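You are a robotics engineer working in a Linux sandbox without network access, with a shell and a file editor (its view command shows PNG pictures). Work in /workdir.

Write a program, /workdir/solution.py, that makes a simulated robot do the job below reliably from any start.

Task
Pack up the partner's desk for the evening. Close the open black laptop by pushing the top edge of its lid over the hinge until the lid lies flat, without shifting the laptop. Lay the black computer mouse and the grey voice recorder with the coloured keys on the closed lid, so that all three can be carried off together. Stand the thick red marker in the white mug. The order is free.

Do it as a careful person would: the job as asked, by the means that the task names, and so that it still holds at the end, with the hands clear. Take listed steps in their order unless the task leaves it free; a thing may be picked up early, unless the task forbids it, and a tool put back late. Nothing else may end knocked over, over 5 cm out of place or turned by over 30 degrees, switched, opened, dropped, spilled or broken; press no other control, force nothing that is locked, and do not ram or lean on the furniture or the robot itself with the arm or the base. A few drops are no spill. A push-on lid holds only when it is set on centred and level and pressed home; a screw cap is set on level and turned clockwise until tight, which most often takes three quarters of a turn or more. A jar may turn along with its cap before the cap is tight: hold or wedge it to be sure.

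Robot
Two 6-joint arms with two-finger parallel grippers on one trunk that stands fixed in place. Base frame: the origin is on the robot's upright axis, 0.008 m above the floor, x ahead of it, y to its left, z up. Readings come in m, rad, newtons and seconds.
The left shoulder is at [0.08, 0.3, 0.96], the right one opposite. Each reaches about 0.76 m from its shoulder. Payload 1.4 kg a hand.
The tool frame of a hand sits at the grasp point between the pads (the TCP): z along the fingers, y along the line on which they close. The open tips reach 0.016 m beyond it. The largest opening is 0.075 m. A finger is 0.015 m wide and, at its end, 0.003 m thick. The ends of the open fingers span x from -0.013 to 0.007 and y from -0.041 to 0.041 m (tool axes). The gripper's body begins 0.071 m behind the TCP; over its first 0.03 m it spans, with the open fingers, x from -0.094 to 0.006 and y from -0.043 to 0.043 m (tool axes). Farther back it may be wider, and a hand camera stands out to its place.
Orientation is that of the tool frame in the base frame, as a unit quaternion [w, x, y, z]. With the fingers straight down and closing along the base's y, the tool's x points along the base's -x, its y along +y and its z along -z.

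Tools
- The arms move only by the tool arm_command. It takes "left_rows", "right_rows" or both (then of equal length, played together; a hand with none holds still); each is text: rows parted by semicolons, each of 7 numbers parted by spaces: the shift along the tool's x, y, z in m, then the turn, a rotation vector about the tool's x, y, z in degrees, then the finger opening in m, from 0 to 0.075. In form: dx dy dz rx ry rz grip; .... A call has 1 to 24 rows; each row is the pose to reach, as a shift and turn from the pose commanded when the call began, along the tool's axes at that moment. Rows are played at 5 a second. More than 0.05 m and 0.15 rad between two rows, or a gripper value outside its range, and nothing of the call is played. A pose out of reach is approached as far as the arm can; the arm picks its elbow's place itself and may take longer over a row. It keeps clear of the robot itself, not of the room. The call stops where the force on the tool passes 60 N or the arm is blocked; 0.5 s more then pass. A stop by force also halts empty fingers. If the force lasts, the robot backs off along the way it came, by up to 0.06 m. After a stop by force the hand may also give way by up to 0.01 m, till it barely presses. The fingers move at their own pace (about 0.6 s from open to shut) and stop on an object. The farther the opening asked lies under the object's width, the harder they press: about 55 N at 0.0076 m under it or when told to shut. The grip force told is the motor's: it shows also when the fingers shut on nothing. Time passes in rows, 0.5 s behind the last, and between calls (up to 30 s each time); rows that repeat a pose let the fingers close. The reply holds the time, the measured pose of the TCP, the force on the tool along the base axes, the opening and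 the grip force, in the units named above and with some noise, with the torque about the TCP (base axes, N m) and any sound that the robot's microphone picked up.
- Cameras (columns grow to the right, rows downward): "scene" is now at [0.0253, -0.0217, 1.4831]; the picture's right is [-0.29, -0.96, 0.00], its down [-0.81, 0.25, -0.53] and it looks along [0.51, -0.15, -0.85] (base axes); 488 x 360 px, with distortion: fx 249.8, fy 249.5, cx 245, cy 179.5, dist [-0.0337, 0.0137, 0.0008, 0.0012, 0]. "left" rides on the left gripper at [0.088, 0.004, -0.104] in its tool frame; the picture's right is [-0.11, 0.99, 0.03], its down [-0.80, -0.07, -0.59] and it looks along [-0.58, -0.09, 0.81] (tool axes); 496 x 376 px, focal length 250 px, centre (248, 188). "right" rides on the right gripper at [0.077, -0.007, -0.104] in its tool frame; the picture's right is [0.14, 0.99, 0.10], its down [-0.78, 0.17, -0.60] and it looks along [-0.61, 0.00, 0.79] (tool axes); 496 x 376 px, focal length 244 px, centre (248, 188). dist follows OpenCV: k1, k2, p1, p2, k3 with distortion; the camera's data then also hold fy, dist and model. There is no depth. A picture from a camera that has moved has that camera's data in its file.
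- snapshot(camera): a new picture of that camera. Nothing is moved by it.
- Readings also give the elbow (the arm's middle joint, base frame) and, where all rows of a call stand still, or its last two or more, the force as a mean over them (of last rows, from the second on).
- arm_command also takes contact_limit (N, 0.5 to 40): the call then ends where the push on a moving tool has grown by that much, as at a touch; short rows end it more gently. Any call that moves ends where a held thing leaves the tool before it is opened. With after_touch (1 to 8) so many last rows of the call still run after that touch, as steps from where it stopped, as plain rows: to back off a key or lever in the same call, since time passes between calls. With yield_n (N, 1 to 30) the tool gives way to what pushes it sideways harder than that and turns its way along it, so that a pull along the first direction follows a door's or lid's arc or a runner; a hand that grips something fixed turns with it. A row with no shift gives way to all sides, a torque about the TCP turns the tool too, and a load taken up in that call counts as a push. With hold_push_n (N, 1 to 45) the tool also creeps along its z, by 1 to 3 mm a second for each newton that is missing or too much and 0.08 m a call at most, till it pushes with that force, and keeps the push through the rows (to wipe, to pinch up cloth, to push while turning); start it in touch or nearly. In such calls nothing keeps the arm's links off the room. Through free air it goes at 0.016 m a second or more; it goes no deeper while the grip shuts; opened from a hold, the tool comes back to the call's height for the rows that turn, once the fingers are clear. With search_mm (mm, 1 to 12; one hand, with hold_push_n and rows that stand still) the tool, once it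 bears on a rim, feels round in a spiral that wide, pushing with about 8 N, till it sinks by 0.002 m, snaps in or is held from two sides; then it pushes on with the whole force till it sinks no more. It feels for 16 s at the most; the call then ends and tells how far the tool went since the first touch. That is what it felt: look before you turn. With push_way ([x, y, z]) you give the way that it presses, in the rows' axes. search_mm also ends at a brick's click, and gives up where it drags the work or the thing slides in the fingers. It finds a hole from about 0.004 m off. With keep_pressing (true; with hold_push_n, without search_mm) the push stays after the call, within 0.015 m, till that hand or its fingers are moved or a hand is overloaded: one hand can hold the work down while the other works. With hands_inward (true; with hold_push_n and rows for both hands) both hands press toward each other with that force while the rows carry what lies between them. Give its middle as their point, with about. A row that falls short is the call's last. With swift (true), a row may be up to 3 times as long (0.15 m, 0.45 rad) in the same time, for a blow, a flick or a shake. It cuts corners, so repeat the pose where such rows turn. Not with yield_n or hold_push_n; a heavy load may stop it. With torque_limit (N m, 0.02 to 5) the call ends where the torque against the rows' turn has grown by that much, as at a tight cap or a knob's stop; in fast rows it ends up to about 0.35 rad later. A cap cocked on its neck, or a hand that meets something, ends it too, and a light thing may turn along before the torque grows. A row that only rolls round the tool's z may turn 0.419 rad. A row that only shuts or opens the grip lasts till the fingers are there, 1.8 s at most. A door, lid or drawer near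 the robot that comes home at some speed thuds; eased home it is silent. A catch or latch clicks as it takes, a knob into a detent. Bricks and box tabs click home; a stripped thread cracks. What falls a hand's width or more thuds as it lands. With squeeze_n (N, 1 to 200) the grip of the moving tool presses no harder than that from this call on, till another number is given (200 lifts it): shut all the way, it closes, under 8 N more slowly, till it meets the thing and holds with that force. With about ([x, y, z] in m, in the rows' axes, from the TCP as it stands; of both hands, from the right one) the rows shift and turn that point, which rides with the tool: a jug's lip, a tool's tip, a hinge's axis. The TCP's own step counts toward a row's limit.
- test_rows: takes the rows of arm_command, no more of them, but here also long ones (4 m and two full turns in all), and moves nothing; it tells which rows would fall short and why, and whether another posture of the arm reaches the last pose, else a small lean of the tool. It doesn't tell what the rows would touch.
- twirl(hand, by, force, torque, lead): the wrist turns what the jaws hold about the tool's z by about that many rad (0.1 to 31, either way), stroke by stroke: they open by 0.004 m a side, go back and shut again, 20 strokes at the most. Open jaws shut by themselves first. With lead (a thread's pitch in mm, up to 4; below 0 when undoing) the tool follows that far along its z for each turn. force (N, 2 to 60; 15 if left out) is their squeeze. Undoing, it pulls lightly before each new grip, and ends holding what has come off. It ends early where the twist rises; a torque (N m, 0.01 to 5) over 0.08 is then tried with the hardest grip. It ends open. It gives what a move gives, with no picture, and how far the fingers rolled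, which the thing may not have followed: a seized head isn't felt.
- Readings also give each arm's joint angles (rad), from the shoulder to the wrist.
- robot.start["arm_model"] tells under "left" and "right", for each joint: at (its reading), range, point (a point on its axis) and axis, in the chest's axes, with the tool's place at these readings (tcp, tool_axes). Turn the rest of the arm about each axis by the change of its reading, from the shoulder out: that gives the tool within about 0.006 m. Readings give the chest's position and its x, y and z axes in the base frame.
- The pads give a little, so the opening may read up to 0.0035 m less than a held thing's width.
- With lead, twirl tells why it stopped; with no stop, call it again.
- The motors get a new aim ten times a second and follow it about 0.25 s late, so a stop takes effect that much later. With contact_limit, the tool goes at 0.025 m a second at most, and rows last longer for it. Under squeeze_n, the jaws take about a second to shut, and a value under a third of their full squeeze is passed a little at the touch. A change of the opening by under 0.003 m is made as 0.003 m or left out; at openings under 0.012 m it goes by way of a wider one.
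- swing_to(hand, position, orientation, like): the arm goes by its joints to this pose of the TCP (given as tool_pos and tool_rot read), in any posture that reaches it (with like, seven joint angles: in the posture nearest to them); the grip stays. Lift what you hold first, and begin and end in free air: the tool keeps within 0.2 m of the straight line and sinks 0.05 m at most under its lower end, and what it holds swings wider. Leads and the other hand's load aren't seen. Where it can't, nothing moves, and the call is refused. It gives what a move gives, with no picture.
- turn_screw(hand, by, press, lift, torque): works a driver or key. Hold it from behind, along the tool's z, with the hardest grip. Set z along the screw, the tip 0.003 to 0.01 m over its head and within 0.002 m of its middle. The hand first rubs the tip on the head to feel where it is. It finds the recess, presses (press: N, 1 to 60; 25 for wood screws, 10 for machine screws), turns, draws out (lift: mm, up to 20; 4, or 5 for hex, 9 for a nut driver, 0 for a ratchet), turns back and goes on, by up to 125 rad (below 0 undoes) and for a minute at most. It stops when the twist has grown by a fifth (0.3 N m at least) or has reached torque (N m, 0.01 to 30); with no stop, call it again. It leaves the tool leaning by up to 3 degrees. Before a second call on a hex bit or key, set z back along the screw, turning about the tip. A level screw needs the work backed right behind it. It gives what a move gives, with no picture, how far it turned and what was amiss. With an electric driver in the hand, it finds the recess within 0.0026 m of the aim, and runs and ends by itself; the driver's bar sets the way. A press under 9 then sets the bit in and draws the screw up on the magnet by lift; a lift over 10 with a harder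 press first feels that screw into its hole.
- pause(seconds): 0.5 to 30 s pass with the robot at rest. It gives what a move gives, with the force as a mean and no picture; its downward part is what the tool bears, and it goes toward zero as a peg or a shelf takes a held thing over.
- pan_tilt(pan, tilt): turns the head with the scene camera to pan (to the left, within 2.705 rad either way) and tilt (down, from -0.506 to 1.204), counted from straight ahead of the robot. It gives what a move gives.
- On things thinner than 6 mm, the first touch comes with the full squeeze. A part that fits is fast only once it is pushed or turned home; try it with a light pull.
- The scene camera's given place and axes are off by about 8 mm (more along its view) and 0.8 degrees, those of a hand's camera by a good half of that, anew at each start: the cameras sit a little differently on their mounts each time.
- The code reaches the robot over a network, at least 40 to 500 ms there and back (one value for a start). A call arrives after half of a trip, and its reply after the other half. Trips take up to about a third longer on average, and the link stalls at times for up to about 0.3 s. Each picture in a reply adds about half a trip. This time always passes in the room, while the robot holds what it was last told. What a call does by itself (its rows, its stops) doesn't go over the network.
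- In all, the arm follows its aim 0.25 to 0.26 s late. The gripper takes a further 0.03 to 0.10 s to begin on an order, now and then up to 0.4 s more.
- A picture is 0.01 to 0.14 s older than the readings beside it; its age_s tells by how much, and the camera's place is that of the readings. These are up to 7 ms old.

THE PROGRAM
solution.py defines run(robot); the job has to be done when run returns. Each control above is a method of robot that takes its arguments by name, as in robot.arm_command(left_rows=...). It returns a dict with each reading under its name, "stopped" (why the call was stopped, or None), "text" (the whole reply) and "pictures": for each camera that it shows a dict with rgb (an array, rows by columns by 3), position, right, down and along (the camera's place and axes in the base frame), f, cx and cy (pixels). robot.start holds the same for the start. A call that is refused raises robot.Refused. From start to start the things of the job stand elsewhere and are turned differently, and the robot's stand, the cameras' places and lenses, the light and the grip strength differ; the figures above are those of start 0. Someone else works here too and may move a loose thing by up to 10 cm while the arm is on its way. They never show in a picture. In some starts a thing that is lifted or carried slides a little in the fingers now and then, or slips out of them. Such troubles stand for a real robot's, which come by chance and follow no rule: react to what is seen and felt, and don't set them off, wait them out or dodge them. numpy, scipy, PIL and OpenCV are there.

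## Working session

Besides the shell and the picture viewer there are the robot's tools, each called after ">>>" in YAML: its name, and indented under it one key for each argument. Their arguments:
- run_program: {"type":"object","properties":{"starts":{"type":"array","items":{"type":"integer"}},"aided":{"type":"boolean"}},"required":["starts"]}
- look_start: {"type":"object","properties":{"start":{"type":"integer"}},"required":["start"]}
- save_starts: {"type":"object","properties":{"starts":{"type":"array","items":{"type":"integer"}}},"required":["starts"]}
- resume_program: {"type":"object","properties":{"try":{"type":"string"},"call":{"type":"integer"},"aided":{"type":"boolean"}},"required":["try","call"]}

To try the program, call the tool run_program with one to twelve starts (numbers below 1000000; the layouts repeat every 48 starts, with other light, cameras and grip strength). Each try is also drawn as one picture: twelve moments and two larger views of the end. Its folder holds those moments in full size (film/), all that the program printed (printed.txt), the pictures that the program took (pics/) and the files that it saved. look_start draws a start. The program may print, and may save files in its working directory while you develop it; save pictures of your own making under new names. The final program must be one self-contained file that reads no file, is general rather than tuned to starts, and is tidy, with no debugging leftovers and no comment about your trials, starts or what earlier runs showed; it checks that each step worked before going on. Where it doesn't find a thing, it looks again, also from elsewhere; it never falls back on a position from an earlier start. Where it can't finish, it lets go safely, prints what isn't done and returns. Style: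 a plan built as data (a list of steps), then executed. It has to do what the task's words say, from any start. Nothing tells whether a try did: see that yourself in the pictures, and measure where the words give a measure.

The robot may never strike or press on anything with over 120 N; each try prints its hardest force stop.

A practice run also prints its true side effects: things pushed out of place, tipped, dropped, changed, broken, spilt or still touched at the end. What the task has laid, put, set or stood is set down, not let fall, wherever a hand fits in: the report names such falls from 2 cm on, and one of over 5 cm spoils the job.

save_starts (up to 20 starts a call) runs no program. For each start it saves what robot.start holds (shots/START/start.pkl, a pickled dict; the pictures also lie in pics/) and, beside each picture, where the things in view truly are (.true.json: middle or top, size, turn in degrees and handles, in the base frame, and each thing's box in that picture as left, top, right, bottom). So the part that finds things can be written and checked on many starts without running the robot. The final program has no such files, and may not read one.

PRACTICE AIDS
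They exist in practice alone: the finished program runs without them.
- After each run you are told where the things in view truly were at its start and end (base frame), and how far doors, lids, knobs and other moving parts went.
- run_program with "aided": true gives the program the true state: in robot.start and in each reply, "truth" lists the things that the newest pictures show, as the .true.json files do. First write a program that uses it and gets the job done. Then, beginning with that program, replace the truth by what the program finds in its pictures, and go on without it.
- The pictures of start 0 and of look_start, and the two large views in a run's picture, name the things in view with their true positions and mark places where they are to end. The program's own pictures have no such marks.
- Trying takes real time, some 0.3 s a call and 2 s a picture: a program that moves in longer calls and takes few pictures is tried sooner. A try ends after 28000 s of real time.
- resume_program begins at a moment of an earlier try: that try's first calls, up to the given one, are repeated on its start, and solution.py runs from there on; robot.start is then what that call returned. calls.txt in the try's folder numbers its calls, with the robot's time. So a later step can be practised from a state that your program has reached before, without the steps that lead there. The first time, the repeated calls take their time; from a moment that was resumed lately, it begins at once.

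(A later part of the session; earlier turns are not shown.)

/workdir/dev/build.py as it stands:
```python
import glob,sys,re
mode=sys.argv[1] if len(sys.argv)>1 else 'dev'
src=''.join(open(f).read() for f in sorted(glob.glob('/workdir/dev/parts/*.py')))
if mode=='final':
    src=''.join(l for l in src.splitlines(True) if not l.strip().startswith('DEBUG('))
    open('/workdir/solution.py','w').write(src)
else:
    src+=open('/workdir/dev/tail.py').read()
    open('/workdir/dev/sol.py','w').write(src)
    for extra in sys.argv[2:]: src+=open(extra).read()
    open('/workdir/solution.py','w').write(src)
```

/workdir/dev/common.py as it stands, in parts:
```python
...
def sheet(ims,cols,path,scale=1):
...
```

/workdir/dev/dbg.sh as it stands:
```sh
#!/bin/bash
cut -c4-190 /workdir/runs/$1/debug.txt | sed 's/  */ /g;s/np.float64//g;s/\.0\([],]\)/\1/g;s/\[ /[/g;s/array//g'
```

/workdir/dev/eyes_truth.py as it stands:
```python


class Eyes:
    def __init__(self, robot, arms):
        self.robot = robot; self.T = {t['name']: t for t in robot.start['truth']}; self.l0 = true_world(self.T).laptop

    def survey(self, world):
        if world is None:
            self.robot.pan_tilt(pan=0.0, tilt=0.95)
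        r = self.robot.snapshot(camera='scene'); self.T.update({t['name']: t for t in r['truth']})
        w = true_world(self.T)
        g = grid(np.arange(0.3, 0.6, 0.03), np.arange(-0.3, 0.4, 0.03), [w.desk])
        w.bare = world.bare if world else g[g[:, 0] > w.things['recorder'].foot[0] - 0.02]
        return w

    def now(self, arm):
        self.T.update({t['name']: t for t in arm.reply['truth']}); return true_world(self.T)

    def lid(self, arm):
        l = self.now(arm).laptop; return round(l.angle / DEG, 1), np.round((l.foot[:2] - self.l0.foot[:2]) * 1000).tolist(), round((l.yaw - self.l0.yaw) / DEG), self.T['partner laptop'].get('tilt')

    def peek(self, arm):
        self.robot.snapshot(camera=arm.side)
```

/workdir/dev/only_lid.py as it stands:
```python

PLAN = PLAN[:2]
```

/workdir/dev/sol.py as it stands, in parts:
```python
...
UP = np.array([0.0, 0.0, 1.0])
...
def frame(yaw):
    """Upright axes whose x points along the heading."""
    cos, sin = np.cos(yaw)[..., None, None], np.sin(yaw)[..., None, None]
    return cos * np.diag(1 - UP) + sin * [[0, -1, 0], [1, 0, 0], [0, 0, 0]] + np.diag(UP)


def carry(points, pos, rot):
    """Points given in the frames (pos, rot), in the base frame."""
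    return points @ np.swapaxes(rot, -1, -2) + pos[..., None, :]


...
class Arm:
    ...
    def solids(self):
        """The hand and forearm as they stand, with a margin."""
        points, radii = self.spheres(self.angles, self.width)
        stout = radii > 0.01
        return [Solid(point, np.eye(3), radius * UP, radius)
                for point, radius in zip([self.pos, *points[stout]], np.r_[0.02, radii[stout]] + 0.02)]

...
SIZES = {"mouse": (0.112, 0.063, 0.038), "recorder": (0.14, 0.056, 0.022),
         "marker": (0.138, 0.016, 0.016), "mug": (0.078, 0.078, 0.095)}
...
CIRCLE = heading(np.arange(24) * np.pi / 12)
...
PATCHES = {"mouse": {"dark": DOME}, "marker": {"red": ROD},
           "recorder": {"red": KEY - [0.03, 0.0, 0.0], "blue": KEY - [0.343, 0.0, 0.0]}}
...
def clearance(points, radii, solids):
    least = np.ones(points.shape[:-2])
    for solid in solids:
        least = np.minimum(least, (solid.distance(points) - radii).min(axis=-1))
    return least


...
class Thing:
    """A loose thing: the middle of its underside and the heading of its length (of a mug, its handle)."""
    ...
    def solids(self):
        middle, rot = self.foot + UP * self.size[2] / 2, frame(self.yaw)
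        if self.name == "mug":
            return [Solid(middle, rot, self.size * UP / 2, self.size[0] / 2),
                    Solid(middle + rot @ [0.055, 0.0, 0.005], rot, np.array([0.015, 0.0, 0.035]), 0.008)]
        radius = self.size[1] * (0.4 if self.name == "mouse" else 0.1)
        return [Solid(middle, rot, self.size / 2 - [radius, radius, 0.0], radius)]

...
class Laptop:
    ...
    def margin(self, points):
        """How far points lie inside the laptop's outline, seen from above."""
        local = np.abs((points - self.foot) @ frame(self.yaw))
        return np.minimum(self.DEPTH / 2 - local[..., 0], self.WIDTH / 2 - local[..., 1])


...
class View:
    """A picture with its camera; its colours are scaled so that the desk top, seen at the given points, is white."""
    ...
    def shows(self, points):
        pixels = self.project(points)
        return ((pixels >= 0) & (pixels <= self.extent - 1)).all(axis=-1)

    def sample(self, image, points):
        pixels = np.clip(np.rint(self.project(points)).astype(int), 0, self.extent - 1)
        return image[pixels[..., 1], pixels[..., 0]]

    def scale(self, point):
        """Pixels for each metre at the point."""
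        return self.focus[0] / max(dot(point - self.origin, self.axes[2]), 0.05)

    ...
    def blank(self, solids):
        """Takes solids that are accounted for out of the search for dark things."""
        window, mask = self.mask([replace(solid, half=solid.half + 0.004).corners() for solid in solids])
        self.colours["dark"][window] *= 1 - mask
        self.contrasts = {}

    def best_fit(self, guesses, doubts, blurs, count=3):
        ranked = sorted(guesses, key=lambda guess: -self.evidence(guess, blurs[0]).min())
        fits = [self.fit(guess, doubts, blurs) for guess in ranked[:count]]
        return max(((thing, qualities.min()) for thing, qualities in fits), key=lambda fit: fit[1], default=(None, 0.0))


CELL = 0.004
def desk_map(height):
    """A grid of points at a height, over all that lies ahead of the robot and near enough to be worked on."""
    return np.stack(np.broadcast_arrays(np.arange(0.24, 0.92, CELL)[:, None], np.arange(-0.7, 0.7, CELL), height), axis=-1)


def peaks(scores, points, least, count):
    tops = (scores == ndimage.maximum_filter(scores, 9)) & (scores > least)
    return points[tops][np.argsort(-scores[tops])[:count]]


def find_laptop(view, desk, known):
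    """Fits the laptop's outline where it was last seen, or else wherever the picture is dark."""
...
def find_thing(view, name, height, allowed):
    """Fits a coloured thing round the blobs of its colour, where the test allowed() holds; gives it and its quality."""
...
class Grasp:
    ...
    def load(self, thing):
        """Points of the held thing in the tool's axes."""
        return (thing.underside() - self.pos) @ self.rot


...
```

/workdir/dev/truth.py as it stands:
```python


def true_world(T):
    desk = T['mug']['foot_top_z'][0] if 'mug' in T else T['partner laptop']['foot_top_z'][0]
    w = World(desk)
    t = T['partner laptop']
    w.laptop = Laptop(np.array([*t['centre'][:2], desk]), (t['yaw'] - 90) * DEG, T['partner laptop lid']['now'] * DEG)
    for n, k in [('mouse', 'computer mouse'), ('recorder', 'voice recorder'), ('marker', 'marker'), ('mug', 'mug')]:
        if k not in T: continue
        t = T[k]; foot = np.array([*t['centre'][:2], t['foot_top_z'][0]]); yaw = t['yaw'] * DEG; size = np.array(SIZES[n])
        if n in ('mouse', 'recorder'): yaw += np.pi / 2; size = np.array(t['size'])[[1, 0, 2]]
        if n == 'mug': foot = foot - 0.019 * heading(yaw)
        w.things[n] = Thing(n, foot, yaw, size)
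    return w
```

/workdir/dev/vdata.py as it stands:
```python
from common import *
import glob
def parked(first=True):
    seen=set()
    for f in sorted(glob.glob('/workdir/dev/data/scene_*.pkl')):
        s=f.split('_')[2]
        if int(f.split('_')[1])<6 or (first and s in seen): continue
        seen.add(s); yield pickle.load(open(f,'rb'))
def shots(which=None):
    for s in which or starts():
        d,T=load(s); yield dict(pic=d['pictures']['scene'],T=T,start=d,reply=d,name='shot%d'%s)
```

View /tmp/a.png

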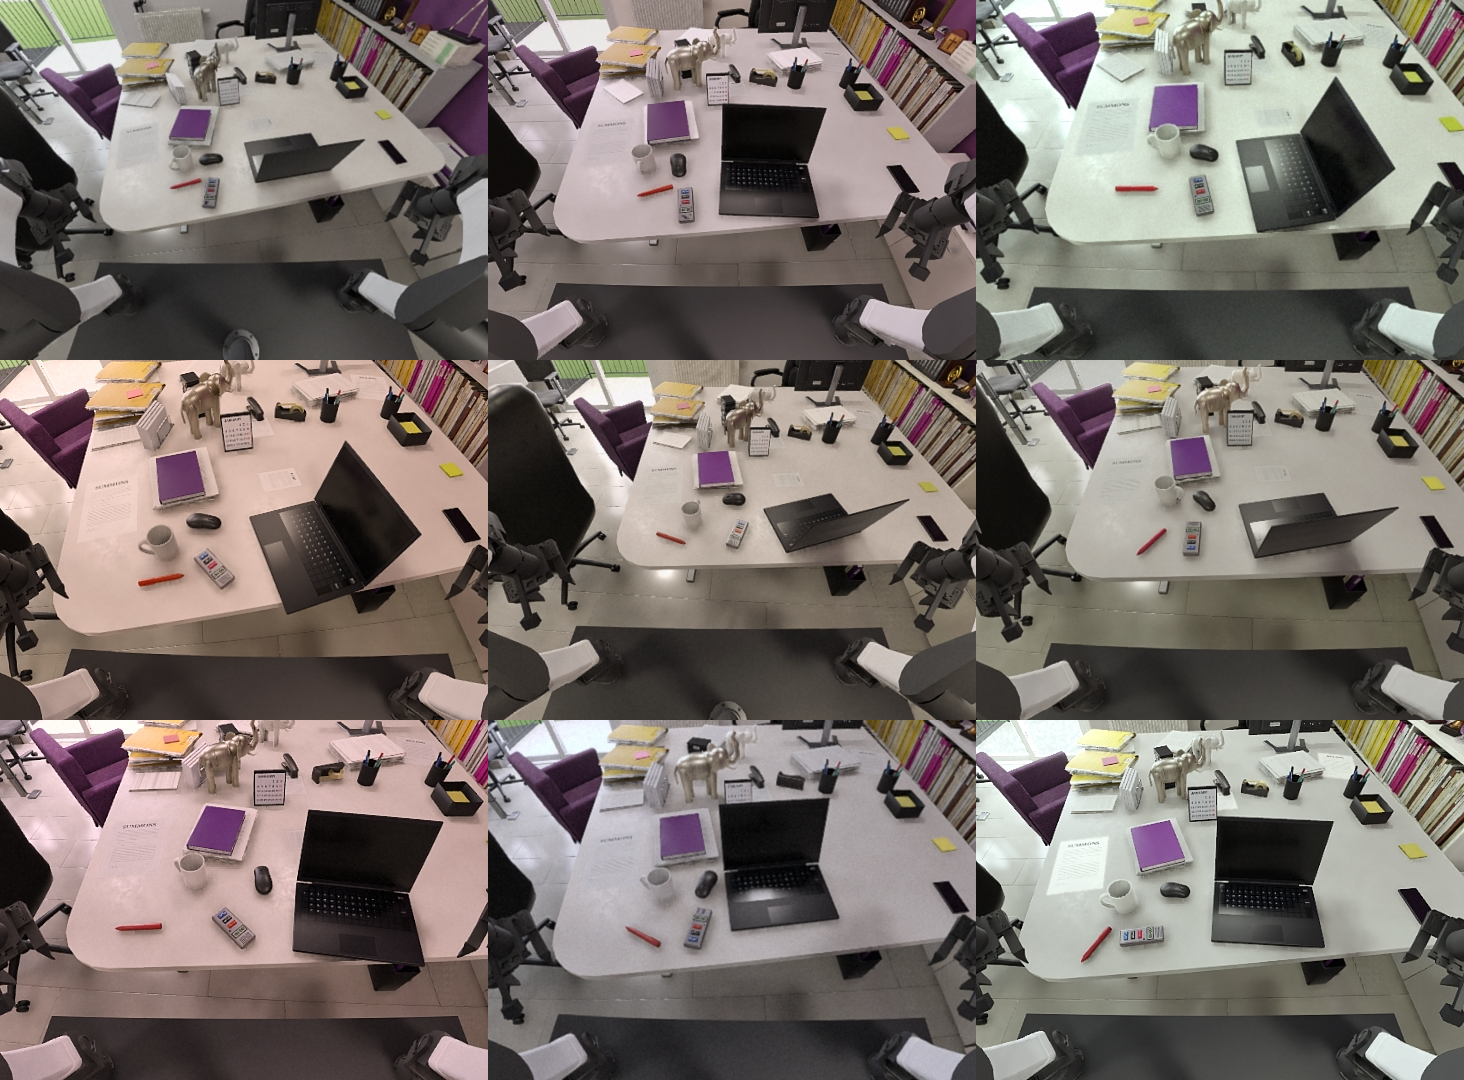

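View /tmp/b.png

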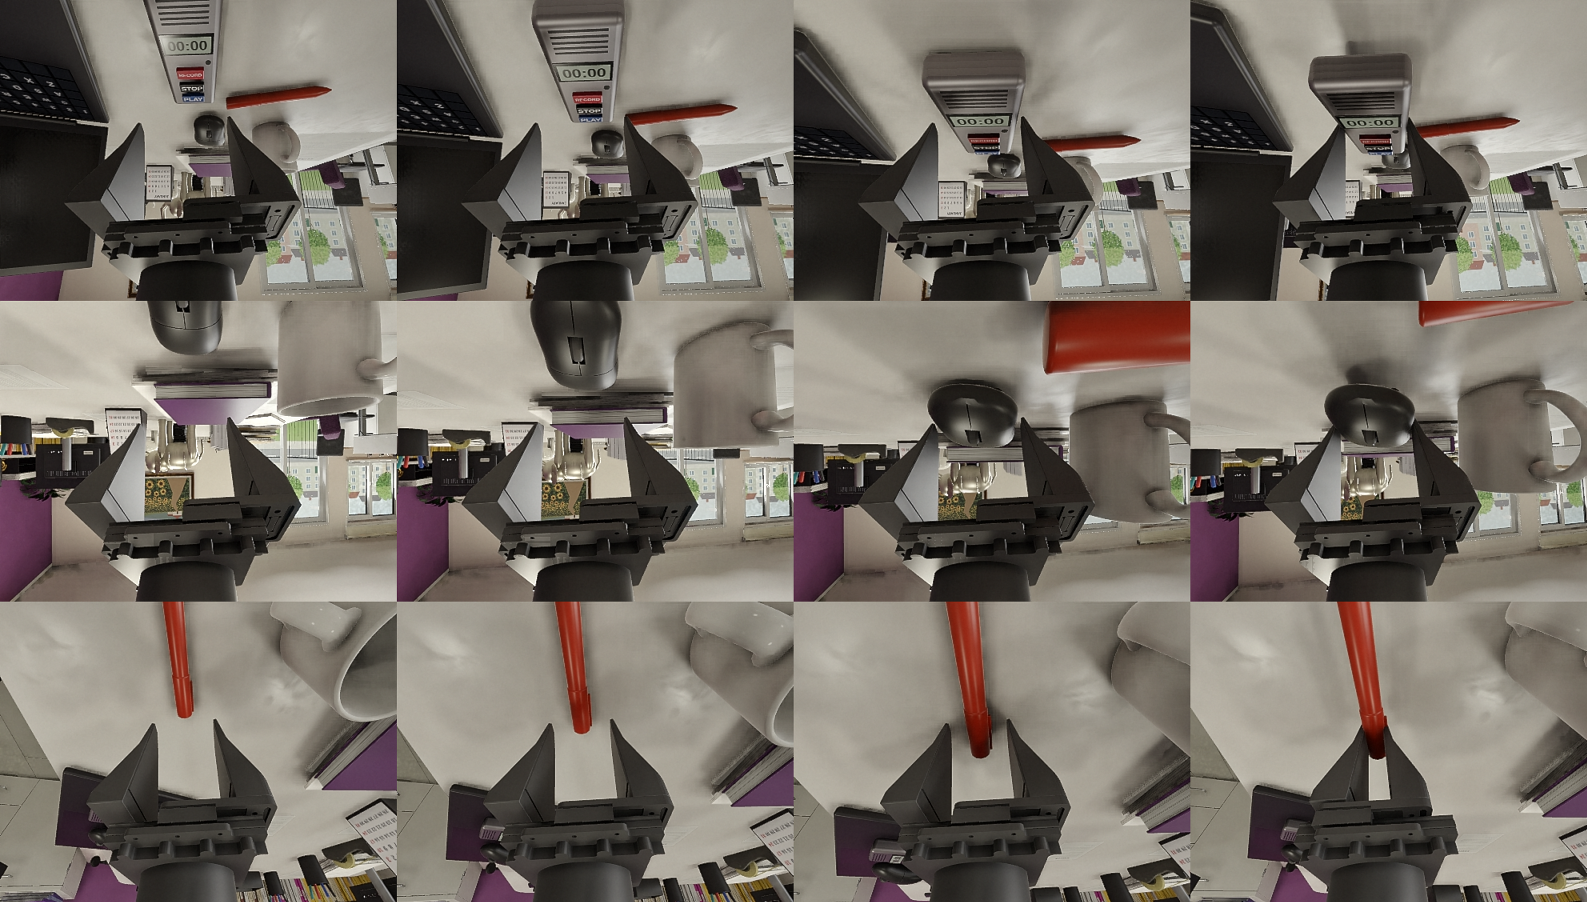

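```bash
cd /workdir/dev; ls data/scene_006* | tr '\n' ' '; cat > sh1.py <<'E'
from vdata import *
import glob
fs=sorted(glob.glob('data/scene_006_start4*.pkl'))[-3:]+sorted(glob.glob('data/scene_006_start6*.pkl'))[-3:]
sheet([pickle.load(open(f,'rb'))['pic']['rgb'][90:250,100:400] for f in fs],3,'/tmp/a.png',1.8)
E
python3 sh1.py; ./dbg.sh 006_start6 | grep -v '^lid' | head -60
```

```text
data/scene_006_start2_006.pkl data/scene_006_start2_028.pkl data/scene_006_start2_052.pkl data/scene_006_start2_078.pkl data/scene_006_start2_099.pkl data/scene_006_start2_120.pkl data/scene_006_start4_006.pkl data/scene_006_start4_024.pkl data/scene_006_start4_050.pkl data/scene_006_start4_079.pkl data/scene_006_start4_097.pkl data/scene_006_start4_112.pkl data/scene_006_start6_006.pkl data/scene_006_start6_026.pkl data/scene_006_start6_053.pkl data/scene_006_start6_075.pkl data/scene_006_start6_103.pkl data/scene_006_start6_122.pkl data/scene_006_start6_135.pkl  clear_view []
 shut_lid []
 lid left inf -0.14 -0.5 -1.6 [60.3548 40.8579]
 lid right -0.0698 0.0 -0.5 0.4 [62.3931 83.9128]
 lid [4.0018 -20.236 -0.7771] [6.1, -7.6, 3.7] (98.1, ([0.54, -0.19]))
 lid [6.9721 -21.9313 -1.9889] [-4.4, -2.6, -1.7] (85.7, ([0.54, -0.19]))
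 lid [7.5472 -18.1533 3.0371] [5.9, -4.4, 3.8] (71.3, ([0.54, -0.19]))
 lid [7.8864 -15.9989 4.7412] [-6.2, -3.1, -1.6] (57.5, ([0.54, -0.19]))
 lid [7.0802 -11.9387 6.7307] [-6.2, -2.3, -1.1] (43.3, ([0.54, -0.19]))
 lid [6.9226 -8.0016 7.1939] [-4.5, -2.3, 1] (29.3, ([0.54, -0.19]))
 lid [7.0612 -6.8737 12.7038] [-7, -2.6, 2.1] (17.2, ([0.54, -0.19]))
 lid [6.135 -3.4709 11.2807] [-1.9, -2.8, 3.5] (3.1, ([0.54, -0.19]))
 call 20 ['heard: thud']
 sink True 0.0255 [-2.5, -2.1, 6.5]
 lay_on_lid ['recorder', 'mouse']
 transfer cost 0.3499 pick 0.1995 best pick 0.0
 hover [-0.0514 -0.9903 -0.9782]
 down [0.9486 1.2097 3.4218] [4, 4, 5.8]
 grip 0.0555
 lifted 0.0555
 sink True [3.9806 -0.6425 6.1218] [-0.3, -0.5, 3.6] 0.0555
 laid [-0.2312 -7.3566 0. ]
 lay_on_lid ['mouse', None]
 drag left -3.3034 1.1345 1.6
 sink True [5.678 0.4367 9.4991] [-2.1, 0.9, 3.1]
 dragged [-8.522 7.9367 8.2991] [8.3, -4.8, 2.4] [-0.003 0.004 -0.007]
 dragged [-30.122 18.1367 8.0991] [9.5, -4.8, 1.3] [-0.025 0.014 -0.007]
 dragged [-52.422 28.7367 7.7991] [5.8, -3.6, 1.8] [-0.047 0.025 -0.007]
 dragged [-74.622 39.4367 7.6991] [6.7, -4.6, 2.1] [-0.069 0.036 -0.007]
 transfer cost 1.4309 pick 1.4309 best pick 0.6014
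 hover [-0.0333 -0.6311 -0.9552]
 down [0.5667 0.4689 10.7448] [-0.2, -2.4, 7.1]
 grip 0.0607
 lifted 0.0607
 sink True [1.592 -0.255 0.4448] [-1.5, -1, 4.5] 0.0605
 laid [4.9234 7.2674 0. ]
 stand_marker []
 marker cost 0.5747 pick 0.0
 hover [0.2 -0.2 -0.5]
 down [-1.7 -0.9 -1.1] [-1.1, -0.2, 0.8]
 grip 0.0149
 lifted 0.0149
 sink True [1.3157 -0.6653 11.7493] [-4.2, -0.4, 3] 0.0146
```

View /tmp/a.png

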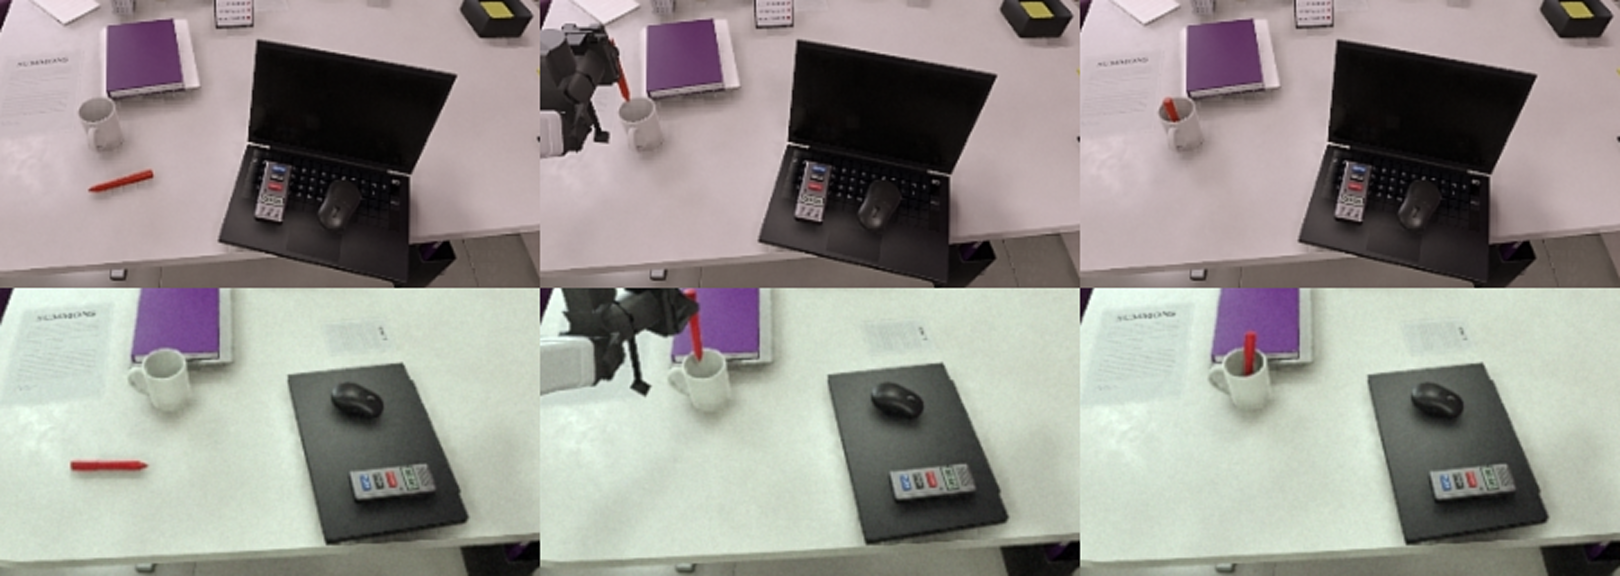

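```bash
cd /workdir/dev; python3 build.py dev truth.py eyes_truth.py only_lid.py; cat > vt3.py <<'E'
from vdata import *
import sol,time,sys
from sol import *
exec(open('truth.py').read())
sol.DEBUG=lambda *a: None
def cands(view,name,height,allowed):
    size = np.array(SIZES[name])
    colour, patch = list(PATCHES[name].items())[-1]
    middle = (patch.min(axis=0) + patch.max(axis=0)) / 2 * size
    points = desk_map(height + middle[2])
    blobs, spread = view.sample(view.colours[colour], points), np.ptp(patch * size, axis=0).max() / 4 / CELL
    blobs = ndimage.gaussian_filter(blobs, spread) - ndimage.gaussian_filter(blobs, 2 * spread)
    blur = max(round(0.6 * spread * CELL * view.scale(points.mean(axis=(0, 1)))), 5)
    return [view.best_fit([Thing(name, spot - frame(yaw) @ middle, yaw, size) for yaw in np.arange(30) * np.pi / 15],
                          [0.012, 0.012, 0.0, 0.2, 0.1 * (name == "mouse")], [blur, 4, 3], 1)
            for spot in peaks(blobs * allowed(points), points, 0.02, 5)]
for d in parked():
    w=true_world(d['T'])
    v=View(d['pic'],desk_map(w.desk)[30:140:3,50:-50:3].reshape(-1,3),2)
    L=find_laptop(v,w.desk,w.laptop); v.blank(L.solids())
    th,q=find_thing(v,'recorder',w.desk,lambda p:w.laptop.margin(p)<0); v.blank(th.solids())
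    o=[]
    for th,q in sorted(cands(v,'mouse',w.desk,lambda p:w.laptop.margin(p)<0),key=lambda f:-f[1])[:3]:
        ring=carry(CIRCLE*(th.size/2+0.025)+0.015*UP,th.foot,frame(th.yaw))
        o.append('%s q%.2f s%.2f ring%.2f (%.2f,%.2f)'%('*' if np.linalg.norm(th.foot-w.things['mouse'].foot)<0.04 else ' ',q,th.size[0]/0.112,v.sample(v.colours['dark'],ring).mean(),*th.foot[:2]))
    print(d['name'][9:11],'dz%.3f'%(w.things['mouse'].foot[2]-w.desk),' | '.join(o))
E
python3 vt3.py
```

```text
2_ dz0.000 * q0.54 s1.00 ring0.07 (0.65,0.13) |   q0.30 s1.06 ring0.34 (0.39,0.62) |   q0.28 s1.13 ring0.35 (0.87,0.74)
4_ dz0.000 * q0.60 s1.08 ring0.02 (0.63,0.18) |   q0.44 s0.99 ring0.21 (0.58,-0.73) |   q0.21 s1.07 ring0.54 (0.44,-0.70)
6_ dz0.000 * q0.51 s0.96 ring0.08 (0.64,0.09) |   q0.30 s1.02 ring0.37 (0.96,0.66) |   q0.18 s0.98 ring0.57 (0.47,-0.69)
10 dz0.000 * q0.48 s1.05 ring0.02 (0.62,0.19) |   q0.33 s1.34 ring0.11 (0.61,-0.71) |   q0.27 s0.99 ring0.45 (0.33,-0.32)
19 dz0.000 * q0.51 s1.03 ring0.11 (0.78,-0.02) |   q0.23 s1.41 ring0.62 (0.72,0.68) |   q0.21 s1.46 ring0.59 (0.36,-0.43)
33 dz0.000 * q0.53 s1.00 ring0.01 (0.73,0.08) |   q0.19 s1.57 ring0.58 (0.42,-0.74) |   q0.15 s1.12 ring0.37 (0.37,0.49)
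3_ dz0.000 * q0.51 s1.00 ring0.00 (0.60,-0.04) |   q0.26 s1.11 ring0.39 (0.39,-0.70) |   q0.25 s1.05 ring0.35 (0.94,0.61)
8_ dz0.000 * q0.43 s1.06 ring0.02 (0.62,0.14) |   q0.34 s1.21 ring0.11 (0.57,-0.72) |   q0.27 s1.13 ring0.74 (0.42,-0.73)
16 dz0.000 * q0.56 s0.97 ring0.01 (0.60,0.11) |   q0.21 s1.17 ring0.42 (0.93,0.71) |   q0.20 s1.14 ring0.36 (0.30,-0.34)
52 dz0.000 * q0.54 s1.08 ring0.03 (0.64,0.17) |   q0.30 s1.16 ring0.48 (0.38,0.68) |   q0.21 s0.90 ring0.39 (0.94,0.71)
0_ dz0.000 * q0.60 s1.01 ring0.00 (0.70,0.02) |   q0.21 s1.59 ring0.47 (0.32,-0.40) |   q0.19 s1.27 ring0.68 (0.72,0.68)
1_ dz0.000 * q0.52 s0.93 ring0.00 (0.56,0.16) |   q0.37 s1.22 ring0.20 (0.55,-0.70) |   q0.27 s0.90 ring0.43 (0.30,-0.31)
7_ dz0.000 * q0.59 s0.99 ring0.00 (0.59,0.04) |   q0.26 s1.66 ring0.42 (0.40,-0.74) |   q0.19 s1.01 ring0.06 (0.58,0.20)
9_ dz0.000 * q0.63 s1.01 ring0.00 (0.65,0.14) |   q0.34 s0.87 ring0.31 (0.91,0.72) |   q0.17 s1.33 ring0.44 (0.36,-0.35)
15 dz0.000 * q0.59 s0.92 ring0.02 (0.67,0.16) |   q0.30 s0.97 ring0.42 (0.94,0.72) |   q0.26 s1.10 ring0.49 (0.45,-0.70)
```

```bash
cd /workdir/dev; cat > vt4.py <<'E'
from vdata import *
import sol,time,sys
from sol import *
exec(open('truth.py').read())
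sol.DEBUG=lambda *a: None
ims=[]
for d in parked():
    w=true_world(d['T'])
    view=View(d['pic'],desk_map(w.desk)[30:140:3,50:-50:3].reshape(-1,3),2)
    points=desk_map(w.desk)
    plain=(view.light>0.6)&(ndimage.gaussian_gradient_magnitude(view.light,2.5)<0.009)&(cv2.GaussianBlur(view.tint,(0,0),2.5)<0.12)
    cells=ndimage.binary_erosion(view.sample(plain,points)&view.shows(points),iterations=2)
    lab,n=ndimage.label(cells)
    near=clearance(points[...,None,:]+0.005*UP,0.0,w.things['recorder'].solids()+w.things['marker'].solids())<0.05
    top=lab==np.bincount(lab[near&cells]).argmax()
    im=view.sample(cv2.resize(d['pic']['rgb'],None,fx=2,fy=2),points).copy()
    im[cells,0]//=2; im[top,2]//=2
    ims.append(im[::-1,::-1])
sheet(ims,4,'/tmp/a.png',1.1)
E
python3 vt4.py
```

```text
(no output)
```

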